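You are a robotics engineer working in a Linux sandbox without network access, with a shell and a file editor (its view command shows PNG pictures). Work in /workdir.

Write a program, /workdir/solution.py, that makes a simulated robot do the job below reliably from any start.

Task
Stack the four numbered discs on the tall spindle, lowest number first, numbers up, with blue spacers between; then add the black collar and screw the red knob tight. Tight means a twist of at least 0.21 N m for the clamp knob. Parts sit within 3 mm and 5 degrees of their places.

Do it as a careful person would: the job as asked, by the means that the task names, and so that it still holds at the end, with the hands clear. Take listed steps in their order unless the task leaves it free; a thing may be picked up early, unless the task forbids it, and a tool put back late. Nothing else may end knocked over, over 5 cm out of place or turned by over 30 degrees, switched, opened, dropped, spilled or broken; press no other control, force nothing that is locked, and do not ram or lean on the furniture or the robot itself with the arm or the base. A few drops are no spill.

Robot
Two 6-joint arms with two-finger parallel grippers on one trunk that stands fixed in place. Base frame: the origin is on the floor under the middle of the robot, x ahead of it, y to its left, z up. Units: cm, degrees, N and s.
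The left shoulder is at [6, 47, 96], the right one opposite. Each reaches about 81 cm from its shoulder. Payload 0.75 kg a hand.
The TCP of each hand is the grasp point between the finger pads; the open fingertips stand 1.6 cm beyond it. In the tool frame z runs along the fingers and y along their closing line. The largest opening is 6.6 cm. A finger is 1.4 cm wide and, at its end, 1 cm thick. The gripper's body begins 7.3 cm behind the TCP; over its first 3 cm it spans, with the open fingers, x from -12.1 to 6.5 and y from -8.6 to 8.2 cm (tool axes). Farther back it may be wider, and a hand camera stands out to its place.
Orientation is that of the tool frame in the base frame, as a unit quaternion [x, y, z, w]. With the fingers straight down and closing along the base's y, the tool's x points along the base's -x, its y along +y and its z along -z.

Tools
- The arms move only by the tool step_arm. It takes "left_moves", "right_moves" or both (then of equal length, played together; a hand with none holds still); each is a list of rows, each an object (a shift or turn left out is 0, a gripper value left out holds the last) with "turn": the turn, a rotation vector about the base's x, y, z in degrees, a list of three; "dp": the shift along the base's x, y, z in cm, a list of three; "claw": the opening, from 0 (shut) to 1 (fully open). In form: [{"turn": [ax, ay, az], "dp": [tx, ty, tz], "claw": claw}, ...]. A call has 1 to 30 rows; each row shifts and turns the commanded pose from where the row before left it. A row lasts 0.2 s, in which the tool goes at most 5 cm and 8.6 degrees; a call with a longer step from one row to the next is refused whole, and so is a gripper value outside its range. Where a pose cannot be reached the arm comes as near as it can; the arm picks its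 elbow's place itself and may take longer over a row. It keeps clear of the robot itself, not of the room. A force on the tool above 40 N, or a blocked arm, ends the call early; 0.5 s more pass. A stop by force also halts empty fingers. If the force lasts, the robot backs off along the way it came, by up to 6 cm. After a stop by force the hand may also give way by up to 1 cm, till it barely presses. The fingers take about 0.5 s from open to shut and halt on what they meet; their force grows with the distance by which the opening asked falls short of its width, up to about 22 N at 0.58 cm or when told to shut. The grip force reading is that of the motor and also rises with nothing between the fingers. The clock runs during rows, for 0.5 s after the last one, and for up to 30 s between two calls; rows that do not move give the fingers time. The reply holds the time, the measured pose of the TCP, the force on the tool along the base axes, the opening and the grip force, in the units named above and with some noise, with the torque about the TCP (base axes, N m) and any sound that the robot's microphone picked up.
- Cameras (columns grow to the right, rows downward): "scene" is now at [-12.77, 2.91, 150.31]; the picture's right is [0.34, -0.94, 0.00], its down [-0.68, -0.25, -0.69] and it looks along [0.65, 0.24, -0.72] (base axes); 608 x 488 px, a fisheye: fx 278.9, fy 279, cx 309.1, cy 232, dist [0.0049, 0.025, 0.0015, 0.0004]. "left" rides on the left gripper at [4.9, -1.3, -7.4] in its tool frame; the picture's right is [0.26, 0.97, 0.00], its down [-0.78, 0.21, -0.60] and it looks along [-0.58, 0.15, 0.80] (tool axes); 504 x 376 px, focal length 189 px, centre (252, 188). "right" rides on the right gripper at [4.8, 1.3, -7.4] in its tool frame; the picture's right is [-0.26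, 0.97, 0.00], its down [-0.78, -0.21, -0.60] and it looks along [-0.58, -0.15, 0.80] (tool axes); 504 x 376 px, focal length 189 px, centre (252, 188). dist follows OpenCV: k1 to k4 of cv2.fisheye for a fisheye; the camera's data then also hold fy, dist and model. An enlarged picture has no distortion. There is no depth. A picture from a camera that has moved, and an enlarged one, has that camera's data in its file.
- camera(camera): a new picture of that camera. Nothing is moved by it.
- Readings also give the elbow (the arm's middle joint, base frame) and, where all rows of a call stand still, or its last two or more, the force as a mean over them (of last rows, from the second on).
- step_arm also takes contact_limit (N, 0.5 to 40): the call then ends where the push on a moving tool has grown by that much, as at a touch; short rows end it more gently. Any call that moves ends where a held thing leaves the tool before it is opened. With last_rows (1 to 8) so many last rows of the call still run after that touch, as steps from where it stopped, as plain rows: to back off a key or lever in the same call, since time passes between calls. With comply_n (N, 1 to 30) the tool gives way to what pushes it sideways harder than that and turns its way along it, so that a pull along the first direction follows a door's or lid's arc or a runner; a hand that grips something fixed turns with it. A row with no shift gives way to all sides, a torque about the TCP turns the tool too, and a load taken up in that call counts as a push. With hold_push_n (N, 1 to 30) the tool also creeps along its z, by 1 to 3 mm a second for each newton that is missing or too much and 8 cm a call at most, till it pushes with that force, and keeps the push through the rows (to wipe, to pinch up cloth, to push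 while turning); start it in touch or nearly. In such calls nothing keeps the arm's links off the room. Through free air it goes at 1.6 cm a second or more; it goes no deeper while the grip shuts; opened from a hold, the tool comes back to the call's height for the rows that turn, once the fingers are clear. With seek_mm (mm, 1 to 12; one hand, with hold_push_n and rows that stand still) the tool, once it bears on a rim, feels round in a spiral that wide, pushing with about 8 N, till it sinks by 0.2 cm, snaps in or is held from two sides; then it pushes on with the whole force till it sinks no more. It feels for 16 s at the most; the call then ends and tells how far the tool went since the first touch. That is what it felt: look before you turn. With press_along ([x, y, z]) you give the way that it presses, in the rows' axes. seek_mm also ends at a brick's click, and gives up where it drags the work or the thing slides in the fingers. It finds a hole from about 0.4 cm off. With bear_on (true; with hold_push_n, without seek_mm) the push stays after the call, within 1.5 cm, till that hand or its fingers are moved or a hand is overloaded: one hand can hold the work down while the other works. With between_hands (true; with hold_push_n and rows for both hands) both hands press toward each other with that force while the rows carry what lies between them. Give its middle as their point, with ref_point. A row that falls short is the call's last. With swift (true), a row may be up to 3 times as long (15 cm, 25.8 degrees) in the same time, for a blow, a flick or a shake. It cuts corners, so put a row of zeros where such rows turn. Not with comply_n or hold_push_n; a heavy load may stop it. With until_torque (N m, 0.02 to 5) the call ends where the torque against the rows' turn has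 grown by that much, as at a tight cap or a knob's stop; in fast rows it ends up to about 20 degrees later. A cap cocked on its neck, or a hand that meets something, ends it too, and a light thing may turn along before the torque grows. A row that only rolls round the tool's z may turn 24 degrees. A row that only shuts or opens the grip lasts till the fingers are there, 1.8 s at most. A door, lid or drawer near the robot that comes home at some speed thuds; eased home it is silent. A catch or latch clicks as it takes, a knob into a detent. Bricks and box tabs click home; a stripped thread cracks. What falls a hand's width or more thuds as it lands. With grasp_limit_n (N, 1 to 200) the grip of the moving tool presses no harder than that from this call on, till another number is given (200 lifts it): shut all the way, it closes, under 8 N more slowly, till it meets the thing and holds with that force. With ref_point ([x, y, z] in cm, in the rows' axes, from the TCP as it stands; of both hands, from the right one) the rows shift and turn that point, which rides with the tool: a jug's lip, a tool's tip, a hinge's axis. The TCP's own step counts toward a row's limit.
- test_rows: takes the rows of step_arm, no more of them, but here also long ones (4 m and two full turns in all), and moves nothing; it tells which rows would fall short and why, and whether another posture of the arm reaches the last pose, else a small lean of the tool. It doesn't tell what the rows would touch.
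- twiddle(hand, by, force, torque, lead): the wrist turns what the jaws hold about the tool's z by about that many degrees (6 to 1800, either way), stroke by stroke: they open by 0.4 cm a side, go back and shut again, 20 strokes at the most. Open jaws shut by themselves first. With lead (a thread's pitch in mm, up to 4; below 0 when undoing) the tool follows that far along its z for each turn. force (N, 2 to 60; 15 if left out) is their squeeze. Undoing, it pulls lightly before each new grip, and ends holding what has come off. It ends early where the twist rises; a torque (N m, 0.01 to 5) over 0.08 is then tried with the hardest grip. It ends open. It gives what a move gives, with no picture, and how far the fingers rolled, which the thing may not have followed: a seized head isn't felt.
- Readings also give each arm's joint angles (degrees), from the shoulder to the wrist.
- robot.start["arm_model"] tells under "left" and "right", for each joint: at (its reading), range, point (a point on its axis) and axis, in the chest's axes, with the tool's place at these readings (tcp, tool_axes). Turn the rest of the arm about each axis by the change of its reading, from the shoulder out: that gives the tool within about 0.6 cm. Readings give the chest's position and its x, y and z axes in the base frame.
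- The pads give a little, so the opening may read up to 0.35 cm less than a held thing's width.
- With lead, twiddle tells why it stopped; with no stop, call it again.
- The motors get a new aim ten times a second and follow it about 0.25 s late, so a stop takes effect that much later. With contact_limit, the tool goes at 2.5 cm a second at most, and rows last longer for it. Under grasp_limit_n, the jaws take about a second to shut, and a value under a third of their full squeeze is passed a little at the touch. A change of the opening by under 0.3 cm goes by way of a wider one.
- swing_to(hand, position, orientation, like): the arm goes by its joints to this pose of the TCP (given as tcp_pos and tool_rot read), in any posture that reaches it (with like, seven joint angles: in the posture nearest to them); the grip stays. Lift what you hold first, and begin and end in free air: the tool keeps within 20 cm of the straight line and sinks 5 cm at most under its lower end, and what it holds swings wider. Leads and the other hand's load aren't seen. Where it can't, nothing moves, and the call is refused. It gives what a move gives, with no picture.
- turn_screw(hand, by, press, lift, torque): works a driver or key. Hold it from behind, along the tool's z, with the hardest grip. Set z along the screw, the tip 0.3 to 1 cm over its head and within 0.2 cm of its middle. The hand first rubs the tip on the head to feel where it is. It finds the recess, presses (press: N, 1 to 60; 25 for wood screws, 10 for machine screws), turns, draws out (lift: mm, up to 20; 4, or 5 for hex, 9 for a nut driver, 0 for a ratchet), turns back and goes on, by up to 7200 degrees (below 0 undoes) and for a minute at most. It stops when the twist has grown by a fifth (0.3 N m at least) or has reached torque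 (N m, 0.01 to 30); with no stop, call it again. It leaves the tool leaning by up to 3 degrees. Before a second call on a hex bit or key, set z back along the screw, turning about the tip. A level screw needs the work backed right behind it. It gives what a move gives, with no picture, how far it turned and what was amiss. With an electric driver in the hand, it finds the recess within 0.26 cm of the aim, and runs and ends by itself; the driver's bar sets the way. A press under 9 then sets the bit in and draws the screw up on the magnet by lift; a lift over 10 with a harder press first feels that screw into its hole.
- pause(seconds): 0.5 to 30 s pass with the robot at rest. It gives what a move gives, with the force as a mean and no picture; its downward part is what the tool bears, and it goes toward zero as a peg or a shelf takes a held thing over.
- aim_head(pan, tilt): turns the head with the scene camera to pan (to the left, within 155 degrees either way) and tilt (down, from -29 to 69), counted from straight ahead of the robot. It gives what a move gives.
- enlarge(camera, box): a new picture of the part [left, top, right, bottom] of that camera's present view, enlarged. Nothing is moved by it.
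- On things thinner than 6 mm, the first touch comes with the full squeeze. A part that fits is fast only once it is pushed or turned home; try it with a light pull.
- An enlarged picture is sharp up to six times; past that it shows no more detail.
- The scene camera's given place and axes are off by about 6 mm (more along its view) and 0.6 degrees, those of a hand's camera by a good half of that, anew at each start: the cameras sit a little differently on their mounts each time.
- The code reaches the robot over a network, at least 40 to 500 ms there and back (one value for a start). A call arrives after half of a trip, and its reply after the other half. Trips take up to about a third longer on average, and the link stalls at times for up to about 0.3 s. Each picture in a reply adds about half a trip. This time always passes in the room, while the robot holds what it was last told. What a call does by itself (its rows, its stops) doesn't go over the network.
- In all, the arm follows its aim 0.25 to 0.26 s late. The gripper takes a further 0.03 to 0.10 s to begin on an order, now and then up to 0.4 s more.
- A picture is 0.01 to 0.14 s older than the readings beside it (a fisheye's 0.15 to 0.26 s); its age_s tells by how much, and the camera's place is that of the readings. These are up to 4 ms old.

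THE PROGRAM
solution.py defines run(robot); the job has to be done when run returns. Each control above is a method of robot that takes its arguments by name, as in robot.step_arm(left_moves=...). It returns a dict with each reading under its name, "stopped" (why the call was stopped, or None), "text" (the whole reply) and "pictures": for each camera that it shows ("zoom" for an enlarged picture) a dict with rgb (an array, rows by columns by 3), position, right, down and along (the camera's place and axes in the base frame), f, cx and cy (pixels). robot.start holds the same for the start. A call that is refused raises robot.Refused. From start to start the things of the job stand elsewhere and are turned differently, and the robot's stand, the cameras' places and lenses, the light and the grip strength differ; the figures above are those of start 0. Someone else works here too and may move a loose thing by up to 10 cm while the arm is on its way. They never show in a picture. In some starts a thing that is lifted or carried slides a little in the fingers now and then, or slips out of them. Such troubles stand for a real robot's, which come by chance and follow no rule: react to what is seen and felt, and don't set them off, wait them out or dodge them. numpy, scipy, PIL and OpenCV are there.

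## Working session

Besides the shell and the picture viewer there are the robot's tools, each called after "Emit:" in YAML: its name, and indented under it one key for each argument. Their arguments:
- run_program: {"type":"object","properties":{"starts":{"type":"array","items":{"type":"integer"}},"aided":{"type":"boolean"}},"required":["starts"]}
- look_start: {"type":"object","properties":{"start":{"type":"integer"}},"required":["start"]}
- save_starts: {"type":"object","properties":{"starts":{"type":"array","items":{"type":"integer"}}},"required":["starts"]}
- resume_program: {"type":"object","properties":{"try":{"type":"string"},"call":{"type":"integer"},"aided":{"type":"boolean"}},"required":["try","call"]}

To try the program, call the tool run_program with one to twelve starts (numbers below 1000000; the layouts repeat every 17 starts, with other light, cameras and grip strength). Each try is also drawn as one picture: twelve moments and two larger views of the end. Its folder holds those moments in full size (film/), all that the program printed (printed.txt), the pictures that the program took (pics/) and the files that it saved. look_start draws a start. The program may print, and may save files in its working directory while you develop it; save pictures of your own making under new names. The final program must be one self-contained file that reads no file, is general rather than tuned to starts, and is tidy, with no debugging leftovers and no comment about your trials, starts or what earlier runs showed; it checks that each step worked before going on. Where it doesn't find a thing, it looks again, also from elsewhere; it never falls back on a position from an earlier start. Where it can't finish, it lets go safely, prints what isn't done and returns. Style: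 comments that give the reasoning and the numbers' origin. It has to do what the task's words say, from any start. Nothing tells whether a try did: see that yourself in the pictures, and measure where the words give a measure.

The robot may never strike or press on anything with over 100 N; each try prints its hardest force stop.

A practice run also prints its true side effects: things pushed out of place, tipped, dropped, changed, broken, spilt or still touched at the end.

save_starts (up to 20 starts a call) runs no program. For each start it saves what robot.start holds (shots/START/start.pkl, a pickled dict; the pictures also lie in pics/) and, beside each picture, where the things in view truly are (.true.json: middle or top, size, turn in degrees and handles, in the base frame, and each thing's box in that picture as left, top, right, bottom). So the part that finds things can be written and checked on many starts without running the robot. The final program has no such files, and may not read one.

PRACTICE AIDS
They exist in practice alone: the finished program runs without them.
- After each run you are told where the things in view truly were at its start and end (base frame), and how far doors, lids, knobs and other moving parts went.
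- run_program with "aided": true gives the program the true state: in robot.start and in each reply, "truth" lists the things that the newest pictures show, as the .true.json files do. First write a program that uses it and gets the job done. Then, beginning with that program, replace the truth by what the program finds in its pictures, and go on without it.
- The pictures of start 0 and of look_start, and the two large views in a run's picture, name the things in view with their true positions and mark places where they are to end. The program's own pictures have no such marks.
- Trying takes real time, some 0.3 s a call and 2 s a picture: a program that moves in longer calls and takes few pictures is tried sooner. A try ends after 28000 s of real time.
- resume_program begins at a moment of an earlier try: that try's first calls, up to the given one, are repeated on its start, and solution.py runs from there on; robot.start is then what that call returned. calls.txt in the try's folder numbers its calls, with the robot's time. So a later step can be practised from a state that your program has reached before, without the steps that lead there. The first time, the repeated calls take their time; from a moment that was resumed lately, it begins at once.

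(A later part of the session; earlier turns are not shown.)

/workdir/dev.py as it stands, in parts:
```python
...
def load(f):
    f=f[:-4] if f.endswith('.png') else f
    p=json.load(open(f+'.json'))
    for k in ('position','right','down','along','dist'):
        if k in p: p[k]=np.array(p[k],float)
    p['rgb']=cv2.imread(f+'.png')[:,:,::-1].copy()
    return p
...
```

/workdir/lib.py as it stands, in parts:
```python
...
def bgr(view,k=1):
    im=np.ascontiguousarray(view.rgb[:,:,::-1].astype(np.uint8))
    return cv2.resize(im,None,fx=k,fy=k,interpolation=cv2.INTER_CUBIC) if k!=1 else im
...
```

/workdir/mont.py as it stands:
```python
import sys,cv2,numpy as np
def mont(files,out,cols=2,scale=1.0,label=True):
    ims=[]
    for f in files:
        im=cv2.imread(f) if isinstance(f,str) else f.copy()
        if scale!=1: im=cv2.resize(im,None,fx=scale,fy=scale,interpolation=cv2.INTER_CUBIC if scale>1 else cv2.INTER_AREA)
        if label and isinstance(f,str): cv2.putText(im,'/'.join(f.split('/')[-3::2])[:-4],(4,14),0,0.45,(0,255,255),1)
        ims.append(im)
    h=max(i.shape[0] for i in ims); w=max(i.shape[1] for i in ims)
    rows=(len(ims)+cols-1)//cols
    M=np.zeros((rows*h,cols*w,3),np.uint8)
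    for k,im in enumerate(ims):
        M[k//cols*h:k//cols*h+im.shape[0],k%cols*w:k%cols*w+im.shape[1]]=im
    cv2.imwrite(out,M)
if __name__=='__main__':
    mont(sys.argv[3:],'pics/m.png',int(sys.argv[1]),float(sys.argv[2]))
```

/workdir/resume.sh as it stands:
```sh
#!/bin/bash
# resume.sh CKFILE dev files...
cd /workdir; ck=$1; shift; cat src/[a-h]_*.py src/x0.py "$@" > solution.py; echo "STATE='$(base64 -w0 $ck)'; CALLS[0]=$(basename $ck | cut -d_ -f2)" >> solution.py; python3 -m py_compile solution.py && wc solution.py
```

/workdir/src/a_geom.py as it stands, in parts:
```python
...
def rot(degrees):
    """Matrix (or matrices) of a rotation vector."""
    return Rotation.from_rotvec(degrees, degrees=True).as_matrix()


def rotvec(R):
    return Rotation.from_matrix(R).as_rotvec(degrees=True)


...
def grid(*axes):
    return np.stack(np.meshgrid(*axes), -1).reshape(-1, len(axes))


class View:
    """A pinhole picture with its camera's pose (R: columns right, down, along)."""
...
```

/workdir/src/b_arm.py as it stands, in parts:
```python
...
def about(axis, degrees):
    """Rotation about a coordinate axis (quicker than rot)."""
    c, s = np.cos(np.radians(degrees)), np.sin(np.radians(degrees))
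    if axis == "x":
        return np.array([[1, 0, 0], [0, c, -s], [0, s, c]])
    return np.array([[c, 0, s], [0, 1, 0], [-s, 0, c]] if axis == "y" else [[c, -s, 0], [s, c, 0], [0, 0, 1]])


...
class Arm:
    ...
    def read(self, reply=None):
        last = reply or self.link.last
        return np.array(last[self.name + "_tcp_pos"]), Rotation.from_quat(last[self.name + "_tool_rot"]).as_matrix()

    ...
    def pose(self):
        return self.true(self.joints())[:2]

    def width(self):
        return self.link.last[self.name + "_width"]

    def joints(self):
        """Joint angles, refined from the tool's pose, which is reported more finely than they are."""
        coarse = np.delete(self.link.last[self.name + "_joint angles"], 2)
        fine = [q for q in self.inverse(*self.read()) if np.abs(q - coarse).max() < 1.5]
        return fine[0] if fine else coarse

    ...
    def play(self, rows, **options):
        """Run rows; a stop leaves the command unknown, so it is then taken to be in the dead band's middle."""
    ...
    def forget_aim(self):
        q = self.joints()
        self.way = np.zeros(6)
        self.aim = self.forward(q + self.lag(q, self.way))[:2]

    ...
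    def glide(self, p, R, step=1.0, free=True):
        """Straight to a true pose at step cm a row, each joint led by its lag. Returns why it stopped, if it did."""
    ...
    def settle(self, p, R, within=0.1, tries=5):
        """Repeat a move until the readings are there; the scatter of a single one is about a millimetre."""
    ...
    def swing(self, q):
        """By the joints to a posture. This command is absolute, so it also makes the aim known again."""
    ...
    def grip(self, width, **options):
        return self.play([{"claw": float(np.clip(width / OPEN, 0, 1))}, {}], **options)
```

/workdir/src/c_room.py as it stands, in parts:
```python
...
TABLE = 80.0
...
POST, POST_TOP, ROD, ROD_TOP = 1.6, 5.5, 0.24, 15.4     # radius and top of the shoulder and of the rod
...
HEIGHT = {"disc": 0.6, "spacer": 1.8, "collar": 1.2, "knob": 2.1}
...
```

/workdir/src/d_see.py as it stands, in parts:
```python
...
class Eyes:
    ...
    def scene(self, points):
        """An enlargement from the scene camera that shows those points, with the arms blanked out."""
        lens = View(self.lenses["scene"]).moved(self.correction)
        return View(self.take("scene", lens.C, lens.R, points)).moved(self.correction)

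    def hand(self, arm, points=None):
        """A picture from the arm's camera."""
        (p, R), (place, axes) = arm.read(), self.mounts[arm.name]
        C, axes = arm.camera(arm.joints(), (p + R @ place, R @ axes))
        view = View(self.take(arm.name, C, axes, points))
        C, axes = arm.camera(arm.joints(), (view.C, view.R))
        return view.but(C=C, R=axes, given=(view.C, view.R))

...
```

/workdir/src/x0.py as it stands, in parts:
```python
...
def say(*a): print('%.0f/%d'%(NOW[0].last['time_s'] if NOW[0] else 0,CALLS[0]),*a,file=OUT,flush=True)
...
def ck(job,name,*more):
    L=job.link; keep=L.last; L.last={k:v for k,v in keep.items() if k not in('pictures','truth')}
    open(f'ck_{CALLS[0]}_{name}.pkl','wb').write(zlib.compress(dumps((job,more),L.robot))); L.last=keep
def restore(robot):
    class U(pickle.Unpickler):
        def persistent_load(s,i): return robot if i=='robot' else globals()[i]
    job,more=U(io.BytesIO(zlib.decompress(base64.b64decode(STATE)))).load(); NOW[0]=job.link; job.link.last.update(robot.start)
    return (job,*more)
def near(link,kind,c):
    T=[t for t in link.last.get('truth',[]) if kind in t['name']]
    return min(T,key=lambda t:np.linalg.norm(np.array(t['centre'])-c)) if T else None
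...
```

Emit:
resume_program:
  try: "011_start18"
  call: 406
  aided: true

```text
start 18: the program ran to its end; ended at 511 s after 9 calls; force stops 0; side effects: stack knob is still touched; picture: runs/012_start18/film.png
truly, at the start (base frame, cm): numbered disc middle [41.8, -6.7, 85.8], turned -90.0 degrees; spacer middle [32.7, -30.6, 80.9], turned 106.0 degrees; numbered disc middle [29.8, 6.8, 85.8], turned -90.0 degrees; spacer middle [28.5, -35.7, 80.9], turned -90.0 degrees; numbered disc middle [29.8, -6.7, 85.8], turned -90.0 degrees; spacer middle [28.5, -41.9, 80.9], turned -90.0 degrees; numbered disc middle [41.8, 6.8, 85.8], turned -90.0 degrees; clamp collar middle [42.7, -41.7, 80.6], turned -171.0 degrees; clamp knob middle [39.4, -33.3, 81.0], turned -138.0 degrees
truly, at the end (base frame, cm): numbered disc middle [32.8, -20.5, 85.8], turned 177.0 degrees; spacer middle [32.8, -20.5, 87.0], turned 120.0 degrees; numbered disc middle [32.8, -20.6, 88.2], turned -168.0 degrees; numbered disc middle [32.8, -20.6, 90.6], turned -180.0 degrees; numbered disc middle [32.8, -20.6, 93.0], turned -120.0 degrees; clamp collar middle [32.8, -20.5, 93.9], turned 159.0 degrees; clamp knob middle [32.8, -20.5, 96.0], turned 50.0 degrees
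truly, parts that move: green button slides from 0 (shut) to 4 (open) mm: -0 at the start, -0 to -0 on the way, -0 at the end; red button slides from 0 (shut) to 4 (open) mm: -0 at the start, -0 to -0 on the way, -0 at the end; enter key slides from 0 (shut) to 1 (open) mm: -0 at the start, -0 to -0 on the way, -0 at the end
start 391 ([32.8, -20.5, 96.0], -123.0, 0) tcp [ 32.8  -20.47  96.74] z [-0.  0. -1.] q [  3.72  76.51 -35.44] M [-0.39, 0.18, 0.01] F [2.2, 1.2, 20.3] w 3.05 None
tw 457 ([32.8, -20.5, 96.0], 51.0, 0) tcp [ 32.7  -20.62  95.25] z [-0.02 -0.02 -1.  ] q [  3.74  75.65 172.87] M [0.0, -0.08, 0.37] F [0.0, -1.9, 2.6] w 6.58 fingers rolled: 193.0|strokes: 5
tw 505 ([32.8, -20.5, 96.0], 51.0, 0) tcp [ 33.16 -20.42  98.58] z [-0.05 -0.03 -1.  ] q [  4.43  84.01 111.87] M [0.14, -0.29, 0.01] F [2.1, 1.5, -1.4] w 6.58 stopped: the force on the tool changed by as much as was asked; the commanded pose is now the measured one|fingers rolled: 60.0|strokes: 1
tw 508 ([32.8, -20.5, 96.0], 50.0, 0) tcp [ 33.23 -20.36  98.66] z [-0.04 -0.02 -1.  ] q [  4.2   83.03 111.73] M [0.21, -0.32, 0.01] F [-2.0, -2.1, -1.8] w 1.15 fingers rolled: 0.0|strokes: 0|stopped: the grip shut on nothing
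tw 511 ([32.8, -20.5, 96.0], 50.0, 0) tcp [ 33.18 -20.34  98.66] z [-0.04 -0.02 -1.  ] q [  4.17  83.15 111.67] M [0.15, -0.2, 0.01] F [0.5, -0.6, -0.1] w 0.01 fingers rolled: 0.0|strokes: 0|stopped: the jaws are shut, and hold nothing
```

```bash
cd /workdir && cat > src/x4.py <<'E'
def run(robot):
    j,knob=restore(robot); arm=j.right; link=j.link; foot=j.room.foot
    def st(tag,r=None):
        t=near(link,'knob',foot+16*Z); c=near(link,'collar',foot+14*Z); p,R=arm.pose(); L=link.last
        say(tag,t and (t['centre'],t['yaw'],t['tilt']),c and c['yaw'],'tcp',p,'q5 %.1f'%arm.joints()[5],'lag %.2f'%rotvec(arm.aim[1]@arm.read()[1].T)[2],'M',L['right_moment'][2],'F',L['right_contact_force'],'w',arm.width(),L.get('sound'))
    def pic(n):
        cv2.imwrite(f'k{n}.png',j.eyes.scene(foot+grid([-2,2],[-2,2],[13,17])).rgb[:,:,::-1])
    pic(0); st('start')
    p,R=arm.pose(); p[:2]=foot[:2]
    arm.way=arm.way*0
    for k in range(3):
        arm.grip(4.4); st('open')
        q=arm.joints(); R0=R@about('z',-120-q[5]) if k==0 else R0
        arm.glide(p,R0,3.2); arm.settle(p,R0); pic(k+1)
        arm.grip(0); st('shut')
        for a in range(30,241,30):
            arm.glide(p,R0@about('z',a),3.2,free=False); st(a)
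E
./resume.sh runs/011_start18/ck_406_knobon.pkl src/x4.py
```

```text
 1022  6369 78903 solution.py
```

Emit:
resume_program:
  try: "011_start18"
  call: 406
  aided: true

```text
start 18: the program crashed; ended at 410 s after 15 calls; force stops 0; side effects: none; picture: runs/013_start18/film.png
truly, at the start (base frame, cm): numbered disc middle [41.8, -6.7, 85.8], turned -90.0 degrees; spacer middle [32.7, -30.6, 80.9], turned 106.0 degrees; numbered disc middle [29.8, 6.8, 85.8], turned -90.0 degrees; spacer middle [28.5, -35.7, 80.9], turned -90.0 degrees; numbered disc middle [29.8, -6.7, 85.8], turned -90.0 degrees; spacer middle [28.5, -41.9, 80.9], turned -90.0 degrees; numbered disc middle [41.8, 6.8, 85.8], turned -90.0 degrees; clamp collar middle [42.7, -41.7, 80.6], turned -171.0 degrees; clamp knob middle [39.4, -33.3, 81.0], turned -138.0 degrees
truly, at the end (base frame, cm): numbered disc middle [32.8, -20.5, 85.8], turned 177.0 degrees; numbered disc middle [32.8, -20.6, 88.2], turned -168.0 degrees; numbered disc middle [32.8, -20.6, 90.6], turned -180.0 degrees; numbered disc middle [32.8, -20.6, 93.0], turned -119.0 degrees; clamp collar middle [32.7, -20.5, 93.9], turned -141.0 degrees; clamp knob middle [32.8, -20.5, 95.9], turned -2.0 degrees
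[ WARN:0@3.027] global loadsave.cpp:1063 imwrite_ Unsupported depth image for selected encoder is fallbacked to CV_8U.
Traceback (most recent call last):
  File "solution.py", line 1018, in run
    arm.glide(p,R0,3.2); arm.settle(p,R0); pic(k+1)
    ~~~~~~~~~^^^^^^^^^^
  File "solution.py", line 391, in glide
    raise Trouble(f"the {self.name} arm cannot reach that far")
<run_path>.Trouble: the right arm cannot reach that far
```

```bash
cd /workdir && d=$(ls -d runs/* | tail -1); cat $d/log.txt | cut -c1-200; python3 mont.py 4 0.6 $d/k?.png
```

```text
391/407 start ([32.8, -20.5, 96.0], -123.0, 0) -141.0 tcp [ 32.8  -20.47  96.74] q5 -35.4 lag -0.00 M -0.04 F [2.5, 1.8, 19.6] w 3.03 None
393/408 open ([32.8, -20.5, 96.0], -123.0, 0) -141.0 tcp [ 32.81 -20.5   96.36] q5 -35.5 lag -0.01 M 0.01 F [1.0, 1.6, 5.1] w 4.43 None
398/412 shut ([32.8, -20.5, 96.0], -122.0, 0) -141.0 tcp [ 32.73 -20.62  96.55] q5 -120.2 lag 0.27 M 0.02 F [4.3, 2.4, 14.2] w 3.03 None
400/413 30 ([32.8, -20.5, 96.0], -152.0, 0) -141.0 tcp [ 32.7  -20.61  96.55] q5 -90.4 lag -0.30 M 0.01 F [-2.1, -2.9, -10.7] w 3.03 None
401/414 60 ([32.8, -20.5, 96.0], 178.0, 0) -141.0 tcp [ 32.7  -20.61  96.54] q5 -60.4 lag -0.29 M 0.02 F [-2.9, -2.8, -17.8] w 3.03 None
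402/415 90 ([32.8, -20.5, 96.0], 148.0, 0) -141.0 tcp [ 32.7  -20.61  96.55] q5 -30.7 lag -0.53 M 0.06 F [-5.8, -4.8, -10.7] w 3.03 None
404/416 120 ([32.8, -20.5, 96.0], 118.0, 0) -141.0 tcp [ 32.71 -20.61  96.53] q5 -0.4 lag -0.26 M -0.01 F [0.8, 1.4, -14.3] w 3.03 None
405/417 150 ([32.8, -20.5, 96.0], 88.0, 0) -141.0 tcp [ 32.71 -20.62  96.54] q5 29.2 lag -0.58 M 0.0 F [2.3, -0.4, -15.3] w 3.03 None
406/418 180 ([32.8, -20.5, 96.0], 58.0, 0) -141.0 tcp [ 32.71 -20.62  96.54] q5 59.7 lag -0.20 M 0.01 F [-0.2, -1.7, -15.3] w 3.03 None
408/419 210 ([32.8, -20.5, 96.0], 28.0, 0) -141.0 tcp [ 32.71 -20.62  96.53] q5 89.4 lag -0.44 M 0.06 F [1.6, 1.1, -13.8] w 3.03 None
409/420 240 ([32.8, -20.5, 95.9], -2.0, 0) -141.0 tcp [ 32.71 -20.62  96.53] q5 119.3 lag -0.40 M -0.03 F [0.4, -1.2, -17.0] w 3.03 None
410/421 open ([32.8, -20.5, 95.9], -2.0, 0) -141.0 tcp [ 32.77 -20.51  96.82] q5 119.6 lag -0.23 M 0.03 F [0.5, -0.2, -7.7] w 4.43 None
```

View /workdir/pics/m.png

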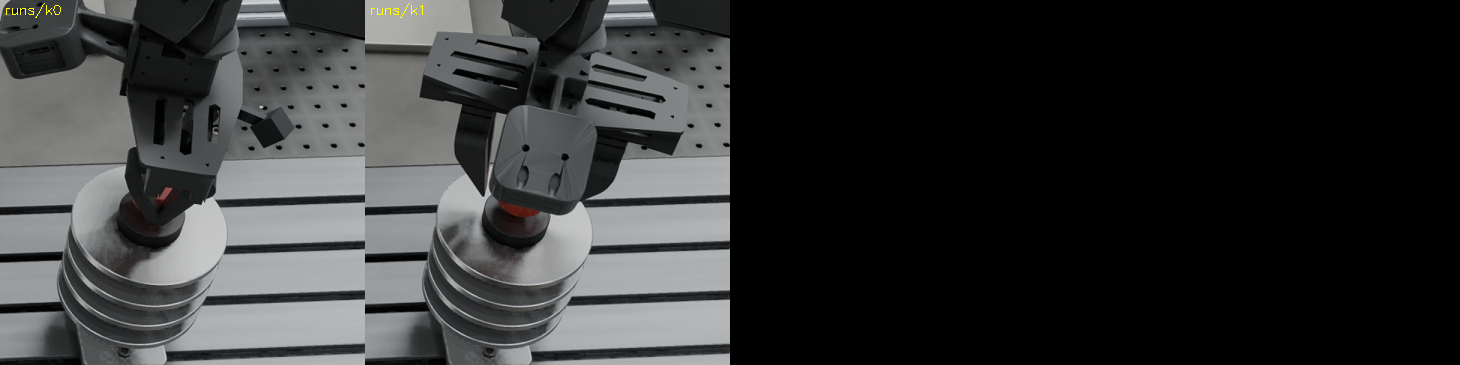

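```bash
cd /workdir && cat > src/x4.py <<'E'
def run(robot):
    j,knob=restore(robot); arm=j.right; link=j.link; foot=j.room.foot
    def st(tag,r=None):
        t=near(link,'knob',foot+16*Z); c=near(link,'collar',foot+14*Z); p,R=arm.pose(); L=link.last
        say(tag,t and (t['centre'][2],t['yaw']),c and c['yaw'],'tcp',p,'q5 %.1f'%arm.joints()[5],'lag %.2f'%rotvec(arm.aim[1]@arm.read()[1].T)[2],'M',L['right_moment'][2],'Fz',L['right_contact_force'][2],'w',arm.width(),L['text'].split('head pan')[1].split('\n')[1:] if 'head pan' in L['text'] else '')
    def roll(a,**k):
        n=int(np.ceil(abs(a)/15)); z=arm.aim[1][:,2]; arm.aim=arm.aim[0],arm.aim[1]@about('z',a)
        arm.play([{'turn':(z*a/n).tolist()}]*n,**k)
    j.eyes.hand(arm); st('start')
    p,R=arm.pose(); p[:2]=foot[:2]
    arm.grip(4.4); arm.settle(p,R); arm.forget_aim(); arm.play([{'dp':(arm.aim[0]-arm.aim[0]).tolist()}]) if 0 else None
    arm.swing(arm.joints()); 
    for k in range(11):
        arm.grip(4.4); roll(-150-arm.joints()[5]); st('open')
        arm.grip(0)
        for a in range(5):
            roll(60); st(a)
        if abs(link.last['right_moment'][2])>0.2: ck(j,'tight',knob); break
E
./resume.sh runs/011_start18/ck_406_knobon.pkl src/x4.py
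```

```text
 1023  6383 79094 solution.py
```

Emit:
resume_program:
  try: "011_start18"
  call: 406
  aided: true

```text
start 18: the program ran to its end; ended at 506 s after 68 calls; force stops 0; side effects: stack knob is still touched; picture: runs/014_start18/film.png
truly, at the start (base frame, cm): numbered disc middle [41.8, -6.7, 85.8], turned -90.0 degrees; spacer middle [32.7, -30.6, 80.9], turned 106.0 degrees; numbered disc middle [29.8, 6.8, 85.8], turned -90.0 degrees; spacer middle [28.5, -35.7, 80.9], turned -90.0 degrees; numbered disc middle [29.8, -6.7, 85.8], turned -90.0 degrees; spacer middle [28.5, -41.9, 80.9], turned -90.0 degrees; numbered disc middle [41.8, 6.8, 85.8], turned -90.0 degrees; clamp collar middle [42.7, -41.7, 80.6], turned -171.0 degrees; clamp knob middle [39.4, -33.3, 81.0], turned -138.0 degrees
truly, at the end (base frame, cm): numbered disc middle [32.8, -20.5, 85.8], turned 177.0 degrees; numbered disc middle [32.8, -20.6, 88.2], turned -168.0 degrees; numbered disc middle [32.8, -20.6, 90.6], turned 180.0 degrees; numbered disc middle [32.8, -20.6, 93.0], turned -120.0 degrees; clamp collar middle [32.7, -20.5, 93.9], turned -141.0 degrees; clamp knob middle [32.8, -20.5, 95.5], turned 158.0 degrees
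```

```bash
cd /workdir && d=$(ls -d runs/* | tail -1); cat $d/log.txt | cut -c1-200
```

```text
391/407 start (96.0, -123.0) -141.0 tcp [ 32.8  -20.47  96.74] q5 -35.4 lag -0.00 M -0.04 Fz 19.6 w 3.03 
397/412 open (96.0, -123.0) -141.0 tcp [ 32.71 -20.42  96.78] q5 -149.6 lag 0.46 M 0.0 Fz -1.1 w 4.43 []
400/414 0 (96.0, -178.0) -141.0 tcp [ 32.81 -20.66  96.78] q5 -90.9 lag -0.68 M 0.02 Fz 0.2 w 3.06 []
402/415 1 (96.0, 123.0) -141.0 tcp [ 32.72 -20.71  96.76] q5 -31.1 lag -0.82 M 0.1 Fz 1.6 w 3.06 []
403/416 2 (96.0, 63.0) -141.0 tcp [ 32.64 -20.63  96.76] q5 29.2 lag -0.48 M 0.05 Fz -0.5 w 3.06 []
405/417 3 (95.9, 3.0) -141.0 tcp [ 32.67 -20.54  96.77] q5 89.2 lag -0.52 M 0.03 Fz -0.1 w 3.06 []
406/418 4 (95.9, -56.0) -141.0 tcp [ 32.79 -20.52  96.76] q5 148.9 lag -0.81 M 0.02 Fz 2.0 w 3.05 []
412/420 open (95.9, -57.0) -141.0 tcp [ 32.72 -20.44  96.84] q5 -149.3 lag 0.63 M -0.01 Fz -2.3 w 4.35 []
414/422 0 (95.9, -113.0) -141.0 tcp [ 32.81 -20.68  96.82] q5 -90.5 lag -0.45 M -0.01 Fz 0.5 w 3.03 []
416/423 1 (95.9, -172.0) -141.0 tcp [ 32.72 -20.69  96.81] q5 -30.4 lag -0.54 M 0.05 Fz 1.2 w 3.03 []
417/424 2 (95.9, 128.0) -141.0 tcp [ 32.66 -20.61  96.8 ] q5 29.8 lag -0.31 M 0.01 Fz 0.1 w 3.03 []
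419/425 3 (95.9, 68.0) -141.0 tcp [ 32.67 -20.56  96.8 ] q5 90.0 lag -0.19 M 0.07 Fz -0.4 w 3.03 []
420/426 4 (95.9, 8.0) -141.0 tcp [ 32.79 -20.54  96.79] q5 149.7 lag -0.36 M 0.06 Fz -0.2 w 3.03 []
426/428 open (95.9, 8.0) -141.0 tcp [ 32.7  -20.41  96.81] q5 -149.6 lag 0.57 M -0.02 Fz -0.4 w 4.46 []
429/430 0 (95.9, -49.0) -141.0 tcp [ 32.81 -20.68  96.8 ] q5 -90.7 lag -0.31 M 0.04 Fz 4.9 w 3.1 []
430/431 1 (95.8, -109.0) -141.0 tcp [ 32.71 -20.68  96.78] q5 -30.9 lag -0.56 M 0.08 Fz -0.9 w 3.1 []
432/432 2 (95.8, -169.0) -141.0 tcp [ 32.65 -20.63  96.78] q5 29.4 lag -0.37 M 0.07 Fz 0.8 w 3.1 []
433/433 3 (95.8, 131.0) -141.0 tcp [ 32.69 -20.56  96.8 ] q5 89.6 lag -0.01 M 0.06 Fz -0.5 w 3.1 []
435/434 4 (95.8, 72.0) -141.0 tcp [ 32.76 -20.54  96.77] q5 149.2 lag -0.55 M 0.02 Fz 1.7 w 3.1 []
441/436 open (95.8, 71.0) -141.0 tcp [ 32.66 -20.43  96.82] q5 -149.1 lag 0.97 M -0.04 Fz 0.0 w 4.36 []
443/438 0 (95.8, 15.0) -141.0 tcp [ 32.75 -20.62  96.8 ] q5 -90.4 lag -0.33 M 0.0 Fz -1.4 w 3.04 []
445/439 1 (95.8, -46.0) -141.0 tcp [ 32.72 -20.62  96.79] q5 -29.9 lag -0.01 M 0.01 Fz 0.6 w 3.04 []
446/440 2 (95.8, -106.0) -141.0 tcp [ 32.7  -20.61  96.78] q5 30.0 lag -0.06 M 0.08 Fz -0.5 w 3.04 []
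448/441 3 (95.7, -166.0) -141.0 tcp [ 32.73 -20.6   96.77] q5 89.7 lag -0.18 M 0.07 Fz -0.2 w 3.04 []
449/442 4 (95.7, 134.0) -141.0 tcp [ 32.73 -20.59  96.77] q5 149.7 lag -0.26 M 0.05 Fz -3.5 w 3.04 []
455/444 open (95.7, 134.0) -141.0 tcp [ 32.65 -20.44  96.87] q5 -149.3 lag 0.89 M 0.0 Fz 0.6 w 4.44 []
457/446 0 (95.7, 76.0) -141.0 tcp [ 32.74 -20.59  96.86] q5 -90.2 lag 0.04 M 0.02 Fz 0.2 w 3.08 []
459/447 1 (95.7, 16.0) -141.0 tcp [ 32.75 -20.59  96.86] q5 -30.6 lag -0.40 M 0.05 Fz 0.5 w 3.08 []
460/448 2 (95.7, -44.0) -141.0 tcp [ 32.76 -20.59  96.85] q5 29.3 lag -0.38 M 0.01 Fz 0.1 w 3.08 []
462/449 3 (95.7, -104.0) -141.0 tcp [ 32.76 -20.6   96.85] q5 89.5 lag -0.17 M 0.04 Fz -1.1 w 3.08 []
463/450 4 (95.7, -164.0) -141.0 tcp [ 32.75 -20.61  96.83] q5 149.3 lag -0.31 M 0.08 Fz 1.3 w 3.08 []
469/452 open (95.7, -164.0) -141.0 tcp [ 32.76 -20.42  96.89] q5 -149.0 lag 0.98 M -0.05 Fz 2.2 w 4.46 []
472/454 0 (95.7, 140.0) -141.0 tcp [ 32.82 -20.7   96.85] q5 -90.1 lag -0.05 M 0.0 Fz -0.2 w 3.04 []
473/455 1 (95.6, 80.0) -141.0 tcp [ 32.69 -20.72  96.84] q5 -30.0 lag -0.13 M 0.01 Fz 2.0 w 3.02 []
475/456 2 (95.6, 20.0) -141.0 tcp [ 32.63 -20.61  96.84] q5 30.0 lag -0.08 M 0.04 Fz 0.8 w 3.02 []
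476/457 3 (95.6, -39.0) -141.0 tcp [ 32.67 -20.51  96.85] q5 89.7 lag -0.45 M 0.08 Fz 0.7 w 3.02 []
477/458 4 (95.6, -99.0) -141.0 tcp [ 32.81 -20.5   96.82] q5 149.6 lag -0.27 M 0.06 Fz 0.4 w 3.02 []
483/460 open (95.6, -100.0) -141.0 tcp [ 32.74 -20.41  96.84] q5 -149.8 lag 0.60 M 0.02 Fz -0.6 w 4.44 []
486/462 0 (95.6, -156.0) -141.0 tcp [ 32.83 -20.68  96.82] q5 -90.6 lag -0.29 M 0.0 Fz -0.2 w 3.04 []
487/463 1 (95.6, 145.0) -141.0 tcp [ 32.71 -20.73  96.84] q5 -30.2 lag 0.03 M 0.04 Fz 1.7 w 3.04 []
489/464 2 (95.6, 85.0) -141.0 tcp [ 32.62 -20.64  96.83] q5 29.7 lag -0.01 M 0.06 Fz 0.8 w 3.04 []
490/465 3 (95.6, 25.0) -141.0 tcp [ 32.64 -20.51  96.82] q5 89.6 lag -0.14 M 0.09 Fz -4.4 w 3.04 []
492/466 4 (95.5, -35.0) -141.0 tcp [ 32.8 -20.5  96.8] q5 149.3 lag -0.26 M 0.04 Fz 1.9 w 3.04 []
498/468 open (95.5, -35.0) -141.0 tcp [ 32.64 -20.41  96.83] q5 -149.0 lag 1.22 M -0.01 Fz 0.2 w 4.47 []
501/470 0 (95.5, -91.0) -141.0 tcp [ 32.75 -20.62  96.83] q5 -90.3 lag -0.08 M 0.11 Fz -0.1 w 3.07 []
502/471 1 (95.5, -144.0) -141.0 tcp [ 32.74 -20.6   96.83] q5 -30.9 lag -0.83 M 0.2 Fz -0.2 w 3.05 []
503/472 2 (95.5, 169.0) -141.0 tcp [ 32.75 -20.61  96.85] q5 28.3 lag -1.43 M 0.36 Fz 0.4 w 3.05 []
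505/473 3 (95.5, 159.0) -141.0 tcp [ 32.64 -20.51  96.86] q5 88.6 lag -0.95 M 0.3 Fz 0.7 w 3.06 []
506/474 4 (95.5, 158.0) -141.0 tcp [ 32.78 -20.44  96.91] q5 148.3 lag -1.39 M 0.47 Fz 1.5 w 3.12 []
```

```bash
cd /workdir
cat > src/x4.py <<'E'
def run(robot):
    j,thing=restore(robot); arm=j.right; link=j.link; foot=j.room.foot
    j.eyes.hand(arm); j.eyes.scene(foot+grid([-4,4],[-4,4],[12,20]))
    R=Rotation.from_matrix(arm.pose()[1]); R=arm.pose()[1]
    R=rot(np.degrees(np.cross(R@thing.up,Z)))@R
    tip=TABLE+ROD_TOP
    at=lambda z,o: np.r_[foot[:2]+o,z+HEIGHT[thing.kind]/2]-R@thing.place
    for o in ([.45,0],[0,.35],[-.3,0],[0,-.25],[.2,0],[0,.15]):
        arm.glide(at(tip+.4,o),R,.5); arm.settle(at(tip+.4,o),R,.05)
        for dz in (-0.1,-0.5,-0.9):
            s=arm.glide(at(tip+dz,o),R,.15,free=False); p,Q=arm.pose(); c=p+Q@thing.place; t=near(link,thing.kind,c)
            say(o,dz,'read',c-[*foot[:2],tip+HEIGHT[thing.kind]/2],'true',np.array(t['centre'])-[*foot[:2],tip+HEIGHT[thing.kind]/2],t['tilt'],'turn',rotvec(Q@R.T),'F',link.last['right_contact_force'],arm.width())
E
./resume.sh runs/011_start18/ck_156_disc.pkl src/x4.py
```

```text
 1017  6349 78549 solution.py
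```

Emit:
resume_program:
  try: "011_start18"
  call: 156
  aided: true

```text
start 18: the program ran to its end; ended at 223 s after 47 calls; force stops 0; side effects: stack disc is still touched; picture: runs/015_start18/film.png
truly, at the start (base frame, cm): numbered disc middle [41.8, -6.7, 85.8], turned -90.0 degrees; spacer middle [32.7, -30.6, 80.9], turned 106.0 degrees; numbered disc middle [29.8, 6.8, 85.8], turned -90.0 degrees; spacer middle [28.5, -35.7, 80.9], turned -90.0 degrees; numbered disc middle [29.8, -6.7, 85.8], turned -90.0 degrees; spacer middle [28.5, -41.9, 80.9], turned -90.0 degrees; numbered disc middle [41.8, 6.8, 85.8], turned -90.0 degrees; clamp collar middle [42.7, -41.7, 80.6], turned -171.0 degrees; clamp knob middle [39.4, -33.3, 81.0], turned -138.0 degrees
truly, at the end (base frame, cm): numbered disc middle [32.8, -20.5, 85.8], turned 177.0 degrees; spacer middle [32.8, -20.5, 87.0], turned 120.0 degrees; numbered disc middle [32.7, -20.5, 94.8], turned -171.0 degrees; spacer middle [28.5, -35.7, 80.9], turned -90.0 degrees; numbered disc middle [29.8, -6.7, 85.8], turned -90.0 degrees; spacer middle [28.5, -41.9, 80.9], turned -90.0 degrees; numbered disc middle [41.8, 6.8, 85.8], turned -90.0 degrees; clamp collar middle [42.7, -41.7, 80.6], turned -171.0 degrees; clamp knob middle [39.4, -33.3, 81.0], turned -138.0 degrees
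truly, parts that move: green button slides from 0 (shut) to 4 (open) mm: -0 at the start, -0 to -0 on the way, -0 at the end; red button slides from 0 (shut) to 4 (open) mm: -0 at the start, -0 to -0 on the way, -0 at the end; enter key slides from 0 (shut) to 1 (open) mm: -0 at the start, -0 to -0 on the way, -0 at the end
```

```bash
cd /workdir && d=$(ls -d runs/* | tail -1); cat $d/log.txt | cut -c1-200; ./resume.sh runs/011_start18/ck_356_collar.pkl src/x4.py
```

```text
179/163 [0.45, 0] -0.1 read [ 0.43  0.01 -0.01] true [ 0.4  -0.02  0.  ] 0 turn [-0.01  0.31  0.11] F [-1.4, 0.0, 5.4] 0.58
180/164 [0.45, 0] -0.5 read [ 0.5  -0.   -0.06] true [ 0.5  -0.02  0.  ] 1 turn [ 0.35 -0.23 -0.07] F [-8.2, -2.5, 10.1] 0.58
182/165 [0.45, 0] -0.9 read [ 0.52  0.02 -0.07] true [ 0.5  -0.02  0.  ] 2 turn [ 1.11 -0.53 -0.16] F [-11.6, -1.5, 16.5] 0.58
188/172 [0, 0.35] -0.1 read [ 0.07  0.3  -0.07] true [0.   0.28 0.  ] 0 turn [-0.14 -0.19 -0.01] F [-9.8, -2.4, 5.1] 0.58
190/173 [0, 0.35] -0.5 read [ 0.06  0.28 -0.1 ] true [ 0.    0.18 -0.1 ] 1 turn [ 0.62 -0.4  -0.01] F [-0.1, -2.2, 9.6] 0.58
191/174 [0, 0.35] -0.9 read [ 0.02  0.22 -0.86] true [ 0.    0.18 -0.8 ] 1 turn [ 0.25 -0.16 -0.03] F [1.5, -2.6, 4.2] 0.58
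198/181 [-0.3, 0] -0.1 read [-0.31 -0.04 -0.02] true [-0.3  -0.12  0.  ] 0 turn [-0.13 -0.26  0.1 ] F [-3.1, 0.9, 5.7] 0.58
199/182 [-0.3, 0] -0.5 read [-0.29 -0.06 -0.03] true [-0.3  -0.12  0.  ] 1 turn [ 0.54 -0.63  0.09] F [-5.9, -3.1, 9.5] 0.58
201/183 [-0.3, 0] -0.9 read [-0.3  -0.06 -0.04] true [-0.3  -0.12  0.  ] 2 turn [ 0.99 -1.26 -0.01] F [1.3, -3.7, 14.3] 0.58
207/190 [0, -0.25] -0.1 read [ 0.03 -0.25 -0.04] true [ 0.   -0.32  0.  ] 1 turn [-0.14 -0.16 -0.16] F [-0.6, 0.9, 7.1] 0.58
208/191 [0, -0.25] -0.5 read [ 0.07 -0.27 -0.06] true [ 0.   -0.32  0.  ] 1 turn [ 0.36 -0.46  0.05] F [-9.5, -1.2, 9.2] 0.58
210/192 [0, -0.25] -0.9 read [ 0.07 -0.28 -0.06] true [ 0.   -0.32  0.  ] 2 turn [ 1.03 -0.68  0.03] F [-2.4, -4.0, 15.6] 0.58
214/196 [0.2, 0] -0.1 read [ 0.17 -0.02 -0.08] true [ 0.1  -0.02  0.  ] 1 turn [0.   0.4  0.06] F [-0.7, 1.0, 5.3] 0.58
216/197 [0.2, 0] -0.5 read [ 0.11  0.09 -0.46] true [ 0.1   0.08 -0.4 ] 0 turn [ 0.03 -0.01  0.21] F [-8.8, -0.9, 4.5] 0.58
217/198 [0.2, 0] -0.9 read [ 0.1   0.07 -0.85] true [ 0.1  -0.02 -0.8 ] 1 turn [-0.02 -0.25  0.18] F [-0.9, 1.3, 3.9] 0.58
220/201 [0, 0.15] -0.1 read [-0.01  0.16 -0.16] true [-0.1   0.08 -0.1 ] 0 turn [-0.31  0.05  0.07] F [-2.6, 0.5, 3.1] 0.58
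221/202 [0, 0.15] -0.5 read [-0.04  0.12 -0.53] true [-0.1   0.08 -0.5 ] 0 turn [-0.12  0.23  0.13] F [-5.6, 1.5, 3.6] 0.58
223/203 [0, 0.15] -0.9 read [-0.06  0.14 -0.94] true [-0.1   0.08 -0.9 ] 0 turn [-0.26  0.06  0.17] F [-4.1, -0.7, 3.9] 0.58
 1017  6349 78749 solution.py
```

Emit:
resume_program:
  try: "011_start18"
  call: 356
  aided: true

```text
start 18: the program ran to its end; ended at 407 s after 52 calls; force stops 0; side effects: stack collar is still touched; picture: runs/016_start18/film.png
truly, at the start (base frame, cm): numbered disc middle [41.8, -6.7, 85.8], turned -90.0 degrees; spacer middle [32.7, -30.6, 80.9], turned 106.0 degrees; numbered disc middle [29.8, 6.8, 85.8], turned -90.0 degrees; spacer middle [28.5, -35.7, 80.9], turned -90.0 degrees; numbered disc middle [29.8, -6.7, 85.8], turned -90.0 degrees; spacer middle [28.5, -41.9, 80.9], turned -90.0 degrees; numbered disc middle [41.8, 6.8, 85.8], turned -90.0 degrees; clamp collar middle [42.7, -41.7, 80.6], turned -171.0 degrees; clamp knob middle [39.4, -33.3, 81.0], turned -138.0 degrees
truly, at the end (base frame, cm): numbered disc middle [32.8, -20.5, 85.8], turned 177.0 degrees; numbered disc middle [32.8, -20.6, 88.2], turned -168.0 degrees; numbered disc middle [32.7, -20.6, 90.6], turned -178.0 degrees; spacer middle [32.8, -20.6, 91.8], turned -60.0 degrees; numbered disc middle [32.8, -20.6, 93.0], turned -117.0 degrees; clamp collar middle [32.8, -20.5, 95.1], turned -142.0 degrees; clamp knob middle [39.4, -33.3, 81.0], turned -138.0 degrees
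truly, parts that move: enter key slides from 0 (shut) to 1 (open) mm: -0 at the start, -0 to -0 on the way, -0 at the end
```

```bash
cd /workdir && d=$(ls -d runs/* | tail -1); cat $d/log.txt | cut -c1-200; ./resume.sh runs/011_start18/ck_400_knob.pkl src/x4.py
```

```text
357/365 [0.45, 0] -0.1 read [0.39 0.1  0.36] true [0.3  0.08 0.  ] 0 turn [ 0.46 -0.05  0.  ] F [6.5, 3.7, 18.6] 4.28
359/366 [0.45, 0] -0.5 read [0.49 0.26 0.28] true [0.4  0.18 0.  ] 5 turn [ 0.92 -0.41  0.03] F [2.8, 2.0, 21.1] 4.28
362/367 [0.45, 0] -0.9 read [0.57 0.38 0.17] true [0.5  0.28 0.  ] 11 turn [ 1.39 -0.77 -0.04] F [4.1, 4.2, 22.1] 4.29
368/374 [0, 0.35] -0.1 read [-0.02  0.46  0.11] true [-0.1   0.38 -0.1 ] 12 turn [0.29 0.05 0.09] F [2.0, -0.1, 6.2] 4.28
370/375 [0, 0.35] -0.5 read [ 0.09  0.32 -0.33] true [ 0.    0.18 -0.5 ] 13 turn [ 0.11 -0.09  0.07] F [2.0, -0.9, 7.0] 4.28
371/376 [0, 0.35] -0.9 read [ 0.06  0.26 -0.62] true [ 0.    0.18 -0.8 ] 13 turn [-0.04 -0.07  0.1 ] F [1.6, -2.6, 7.7] 4.28
377/383 [-0.3, 0] -0.1 read [-0.25  0.12  0.3 ] true [-0.4  -0.02  0.1 ] 12 turn [ 0.45  0.03 -0.3 ] F [4.3, 2.9, 13.2] 4.28
379/384 [-0.3, 0] -0.5 read [-0.19  0.27  0.2 ] true [-0.3   0.18  0.  ] 12 turn [ 0.82 -0.4  -0.11] F [6.6, 6.2, 18.7] 4.28
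381/385 [-0.3, 0] -0.9 read [ 0.02  0.24 -0.47] true [-0.1   0.08 -0.7 ] 11 turn [ 1.12 -0.74 -0.29] F [7.1, 6.4, 8.0] 4.28
384/388 [0, -0.25] -0.1 read [ 0.04 -0.11  0.29] true [ 0.   -0.22  0.1 ] 12 turn [ 0.49  0.11 -0.07] F [1.9, 2.4, 12.9] 4.28
386/389 [0, -0.25] -0.5 read [0.12 0.2  0.05] true [ 0.    0.08 -0.1 ] 11 turn [ 1.1  -0.42  0.06] F [3.1, 4.3, 9.7] 4.28
388/390 [0, -0.25] -0.9 read [ 0.04  0.2  -0.68] true [ 0.    0.08 -0.9 ] 12 turn [ 1.05 -0.32  0.13] F [1.7, 3.3, 2.9] 4.28
394/397 [0.2, 0] -0.1 read [0.13 0.15 0.17] true [ 0.   -0.02  0.  ] 12 turn [0.41 0.04 0.18] F [0.5, 3.2, 6.8] 4.28
396/398 [0.2, 0] -0.5 read [ 0.14  0.23 -0.37] true [ 0.    0.08 -0.6 ] 12 turn [0.43 0.21 0.07] F [2.0, 2.4, 5.3] 4.28
398/399 [0.2, 0] -0.9 read [ 0.12  0.22 -0.78] true [ 0.    0.08 -1.  ] 12 turn [0.36 0.14 0.11] F [4.3, 5.2, 10.5] 4.28
404/406 [0, 0.15] -0.1 read [0.01 0.25 0.06] true [-0.1   0.18 -0.1 ] 12 turn [ 0.49 -0.21  0.21] F [6.5, 4.9, 8.0] 4.28
405/407 [0, 0.15] -0.5 read [ 0.02  0.25 -0.33] true [-0.1   0.08 -0.5 ] 12 turn [ 0.56 -0.45  0.25] F [2.8, 1.6, 4.2] 4.28
407/408 [0, 0.15] -0.9 read [ 0.01  0.25 -0.66] true [ 0.    0.08 -0.9 ] 12 turn [ 0.43 -0.27 -0.13] F [-1.5, -1.7, 0.6] 4.28
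 1017  6349 78817 solution.py
```

Emit:
resume_program:
  try: "011_start18"
  call: 400
  aided: true

```text
start 18: the program ran to its end; ended at 443 s after 52 calls; force stops 0; side effects: stack knob is still touched; picture: runs/017_start18/film.png
truly, at the start (base frame, cm): numbered disc middle [41.8, -6.7, 85.8], turned -90.0 degrees; spacer middle [32.7, -30.6, 80.9], turned 106.0 degrees; numbered disc middle [29.8, 6.8, 85.8], turned -90.0 degrees; spacer middle [28.5, -35.7, 80.9], turned -90.0 degrees; numbered disc middle [29.8, -6.7, 85.8], turned -90.0 degrees; spacer middle [28.5, -41.9, 80.9], turned -90.0 degrees; numbered disc middle [41.8, 6.8, 85.8], turned -90.0 degrees; clamp collar middle [42.7, -41.7, 80.6], turned -171.0 degrees; clamp knob middle [39.4, -33.3, 81.0], turned -138.0 degrees
truly, at the end (base frame, cm): numbered disc middle [32.8, -20.5, 85.8], turned 177.0 degrees; numbered disc middle [32.8, -20.6, 88.2], turned -168.0 degrees; numbered disc middle [32.7, -20.6, 90.6], turned -178.0 degrees; numbered disc middle [32.8, -20.6, 93.0], turned -117.0 degrees; clamp collar middle [32.7, -20.5, 93.9], turned -141.0 degrees; clamp knob middle [32.9, -19.9, 96.4], turned -118.0 degrees
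truly, parts that move: enter key slides from 0 (shut) to 1 (open) mm: -0 at the start, -0 to -0 on the way, -0 at the end
```

```bash
cd /workdir && d=$(ls -d runs/* | tail -1); cat $d/log.txt | cut -c1-200
```

```text
392/409 [0.45, 0] -0.1 read [0.42 0.1  0.21] true [ 0.4   0.18 -0.05] 1 turn [0.36 0.13 0.15] F [1.0, -0.2, 12.7] 3.05
394/410 [0.45, 0] -0.5 read [0.48 0.22 0.14] true [ 0.4   0.28 -0.05] 3 turn [ 0.58 -0.29  0.18] F [5.2, 3.5, 19.6] 3.05
396/411 [0.45, 0] -0.9 read [0.54 0.33 0.07] true [ 0.5   0.38 -0.05] 5 turn [ 1.27 -0.76  0.14] F [5.7, 7.5, 22.4] 3.05
402/418 [0, 0.35] -0.1 read [-0.02  0.41  0.11] true [-0.1   0.48 -0.05] 7 turn [0.19 0.22 0.09] F [3.3, 1.0, 8.3] 3.05
404/419 [0, 0.35] -0.5 read [0.04 0.51 0.06] true [ 0.    0.58 -0.05] 7 turn [0.34 0.05 0.1 ] F [4.4, 2.7, 17.8] 3.05
406/420 [0, 0.35] -0.9 read [ 0.13  0.73 -0.09] true [ 0.1   0.78 -0.15] 14 turn [ 0.94 -0.65  0.15] F [9.3, 7.8, 20.4] 3.05
412/427 [-0.3, 0] -0.1 read [-0.41  0.08  0.14] true [-0.4   0.08  0.05] 15 turn [ 0.34  0.05 -0.05] F [4.7, 5.4, 12.0] 3.05
413/428 [-0.3, 0] -0.5 read [-0.3   0.18  0.08] true [-0.4   0.18  0.05] 14 turn [ 0.87 -0.4   0.05] F [5.6, 6.6, 17.9] 3.05
415/429 [-0.3, 0] -0.9 read [-0.17  0.35  0.03] true [-0.2   0.38 -0.05] 13 turn [ 1.32 -0.92  0.08] F [1.8, 2.5, 17.4] 3.05
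418/432 [0, -0.25] -0.1 read [ 0.03 -0.09  0.33] true [ 0.   -0.12  0.05] 14 turn [ 0.44 -0.12  0.1 ] F [6.1, 4.1, 16.8] 3.05
420/433 [0, -0.25] -0.5 read [0.13 0.08 0.28] true [0.1  0.08 0.05] 13 turn [ 1.12 -0.75  0.13] F [6.5, 5.7, 19.3] 3.05
423/434 [0, -0.25] -0.9 read [ 0.05  0.04 -0.23] true [ 0.    0.08 -0.45] 0 turn [ 1.23 -0.67 -0.23] F [4.1, 4.7, 14.3] 3.06
429/441 [0.2, 0] -0.1 read [0.21 0.02 0.16] true [ 0.2   0.08 -0.05] 0 turn [ 0.28 -0.11  0.1 ] F [1.3, 2.9, 7.7] 3.04
431/442 [0.2, 0] -0.5 read [ 0.04  0.06 -0.24] true [ 0.    0.08 -0.45] 0 turn [0.08 0.16 0.13] F [-0.1, -2.4, 13.2] 3.04
432/443 [0.2, 0] -0.9 read [ 0.06  0.06 -0.25] true [ 0.    0.08 -0.45] 0 turn [0.31 0.06 0.14] F [1.6, 2.4, 20.0] 3.04
439/450 [0, 0.15] -0.1 read [0.08 0.41 0.49] true [ 0.    0.48 -0.05] 1 turn [ 0.7  -0.39 -0.08] F [7.0, 7.8, 11.9] 3.04
441/451 [0, 0.15] -0.5 read [0.13 0.58 0.36] true [ 0.1   0.58 -0.05] 4 turn [ 1.17 -0.6  -0.06] F [3.1, 5.0, 17.3] 3.04
443/452 [0, 0.15] -0.9 read [0.17 0.67 0.31] true [ 0.1   0.68 -0.05] 6 turn [ 1.71 -0.89 -0.04] F [5.8, 7.5, 22.4] 3.04
```

```bash
cd /workdir
cat > v1.py <<'E'
exec(open('lib.py').read())
rows=[]
for n in (18,22,26,29,43):
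    S,L=pickle.load(open(f'runs/011_start{n}/log.pkl','rb'))
    ims=[]
    for kind in ('spacer','collar','knob'):
        for tag in ('before','hover2'):
            e=[e for e in L if e.get('kind')==kind and e['tag']==tag][0]
            ims.append(cv2.resize(e['views'][2]['rgb'][:,:,::-1],(250,187),interpolation=cv2.INTER_AREA))
    rows.append(np.hstack(ims))
cv2.imwrite('pics/m.png',np.vstack(rows))
E
python3 v1.py
```

```text
(no output)
```

View /workdir/pics/m.png

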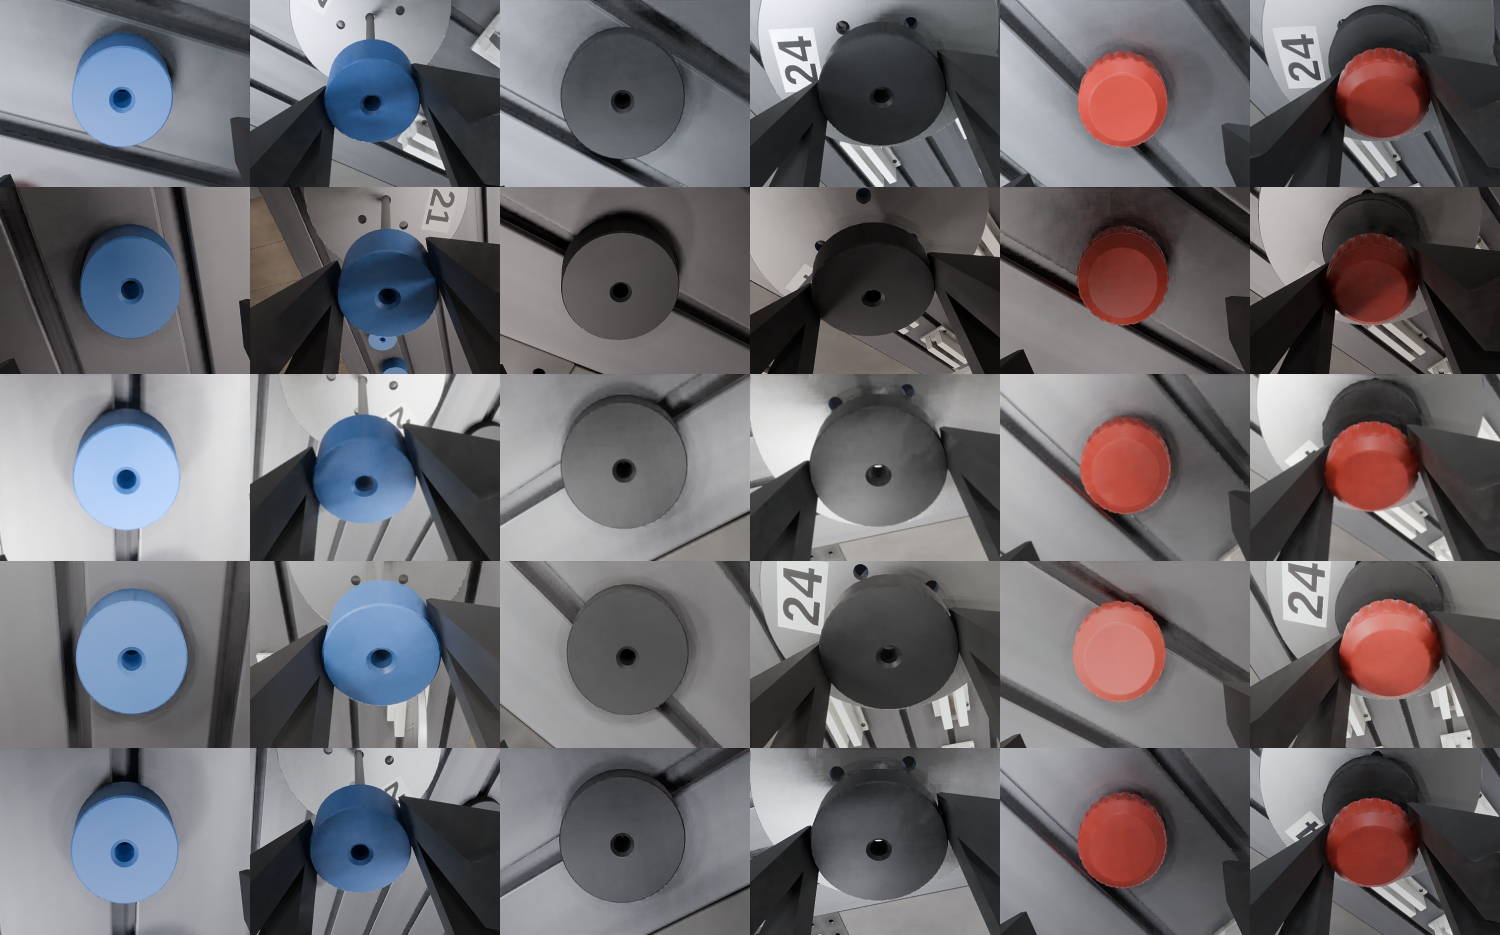

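```bash
cd /workdir && cat >> lib.py <<'E'
def unslim(d):
    if d is None: return None
    v=View(dict(rgb=d['rgb'],position=d['C'],right=d['R'][:,0],down=d['R'][:,1],along=d['R'][:,2],f=d['f'],cx=d['centre'][0]+.5,cy=d['centre'][1]+.5))
    if 'given' in d: v.given=d['given']
    return v
E
cat > v1.py <<'E'
exec(open('lib.py').read())
ims=[];ims2=[]
for n in (18,22,26,29):
    S,L=pickle.load(open(f'runs/011_start{n}/log.pkl','rb'))
    v=unslim(L[0]['views'][0]); ims.append(bgr(v)[130:480])
    v=unslim(L[0]['views'][3]); im=bgr(v).astype(float); r=im[...,2]/(im.sum(2)+30); y,x=np.unravel_index(cv2.GaussianBlur(r,(0,0),4)[150:].argmax(),r[150:].shape); y+=150
    ims2.append(cv2.resize(bgr(v)[y-38:y+38,x-38:x+38],(304,304),interpolation=cv2.INTER_CUBIC)); print(v.f,L[0]['views'][0]['f'])
cv2.imwrite('pics/m.png',np.vstack([np.hstack(ims[:2]),np.hstack(ims[2:]),np.hstack(ims2)]))
E
python3 v1.py
```

```text
1155.4 490.7
1315.3 492.5
1236.9 490.7
1164.4 492.9
```

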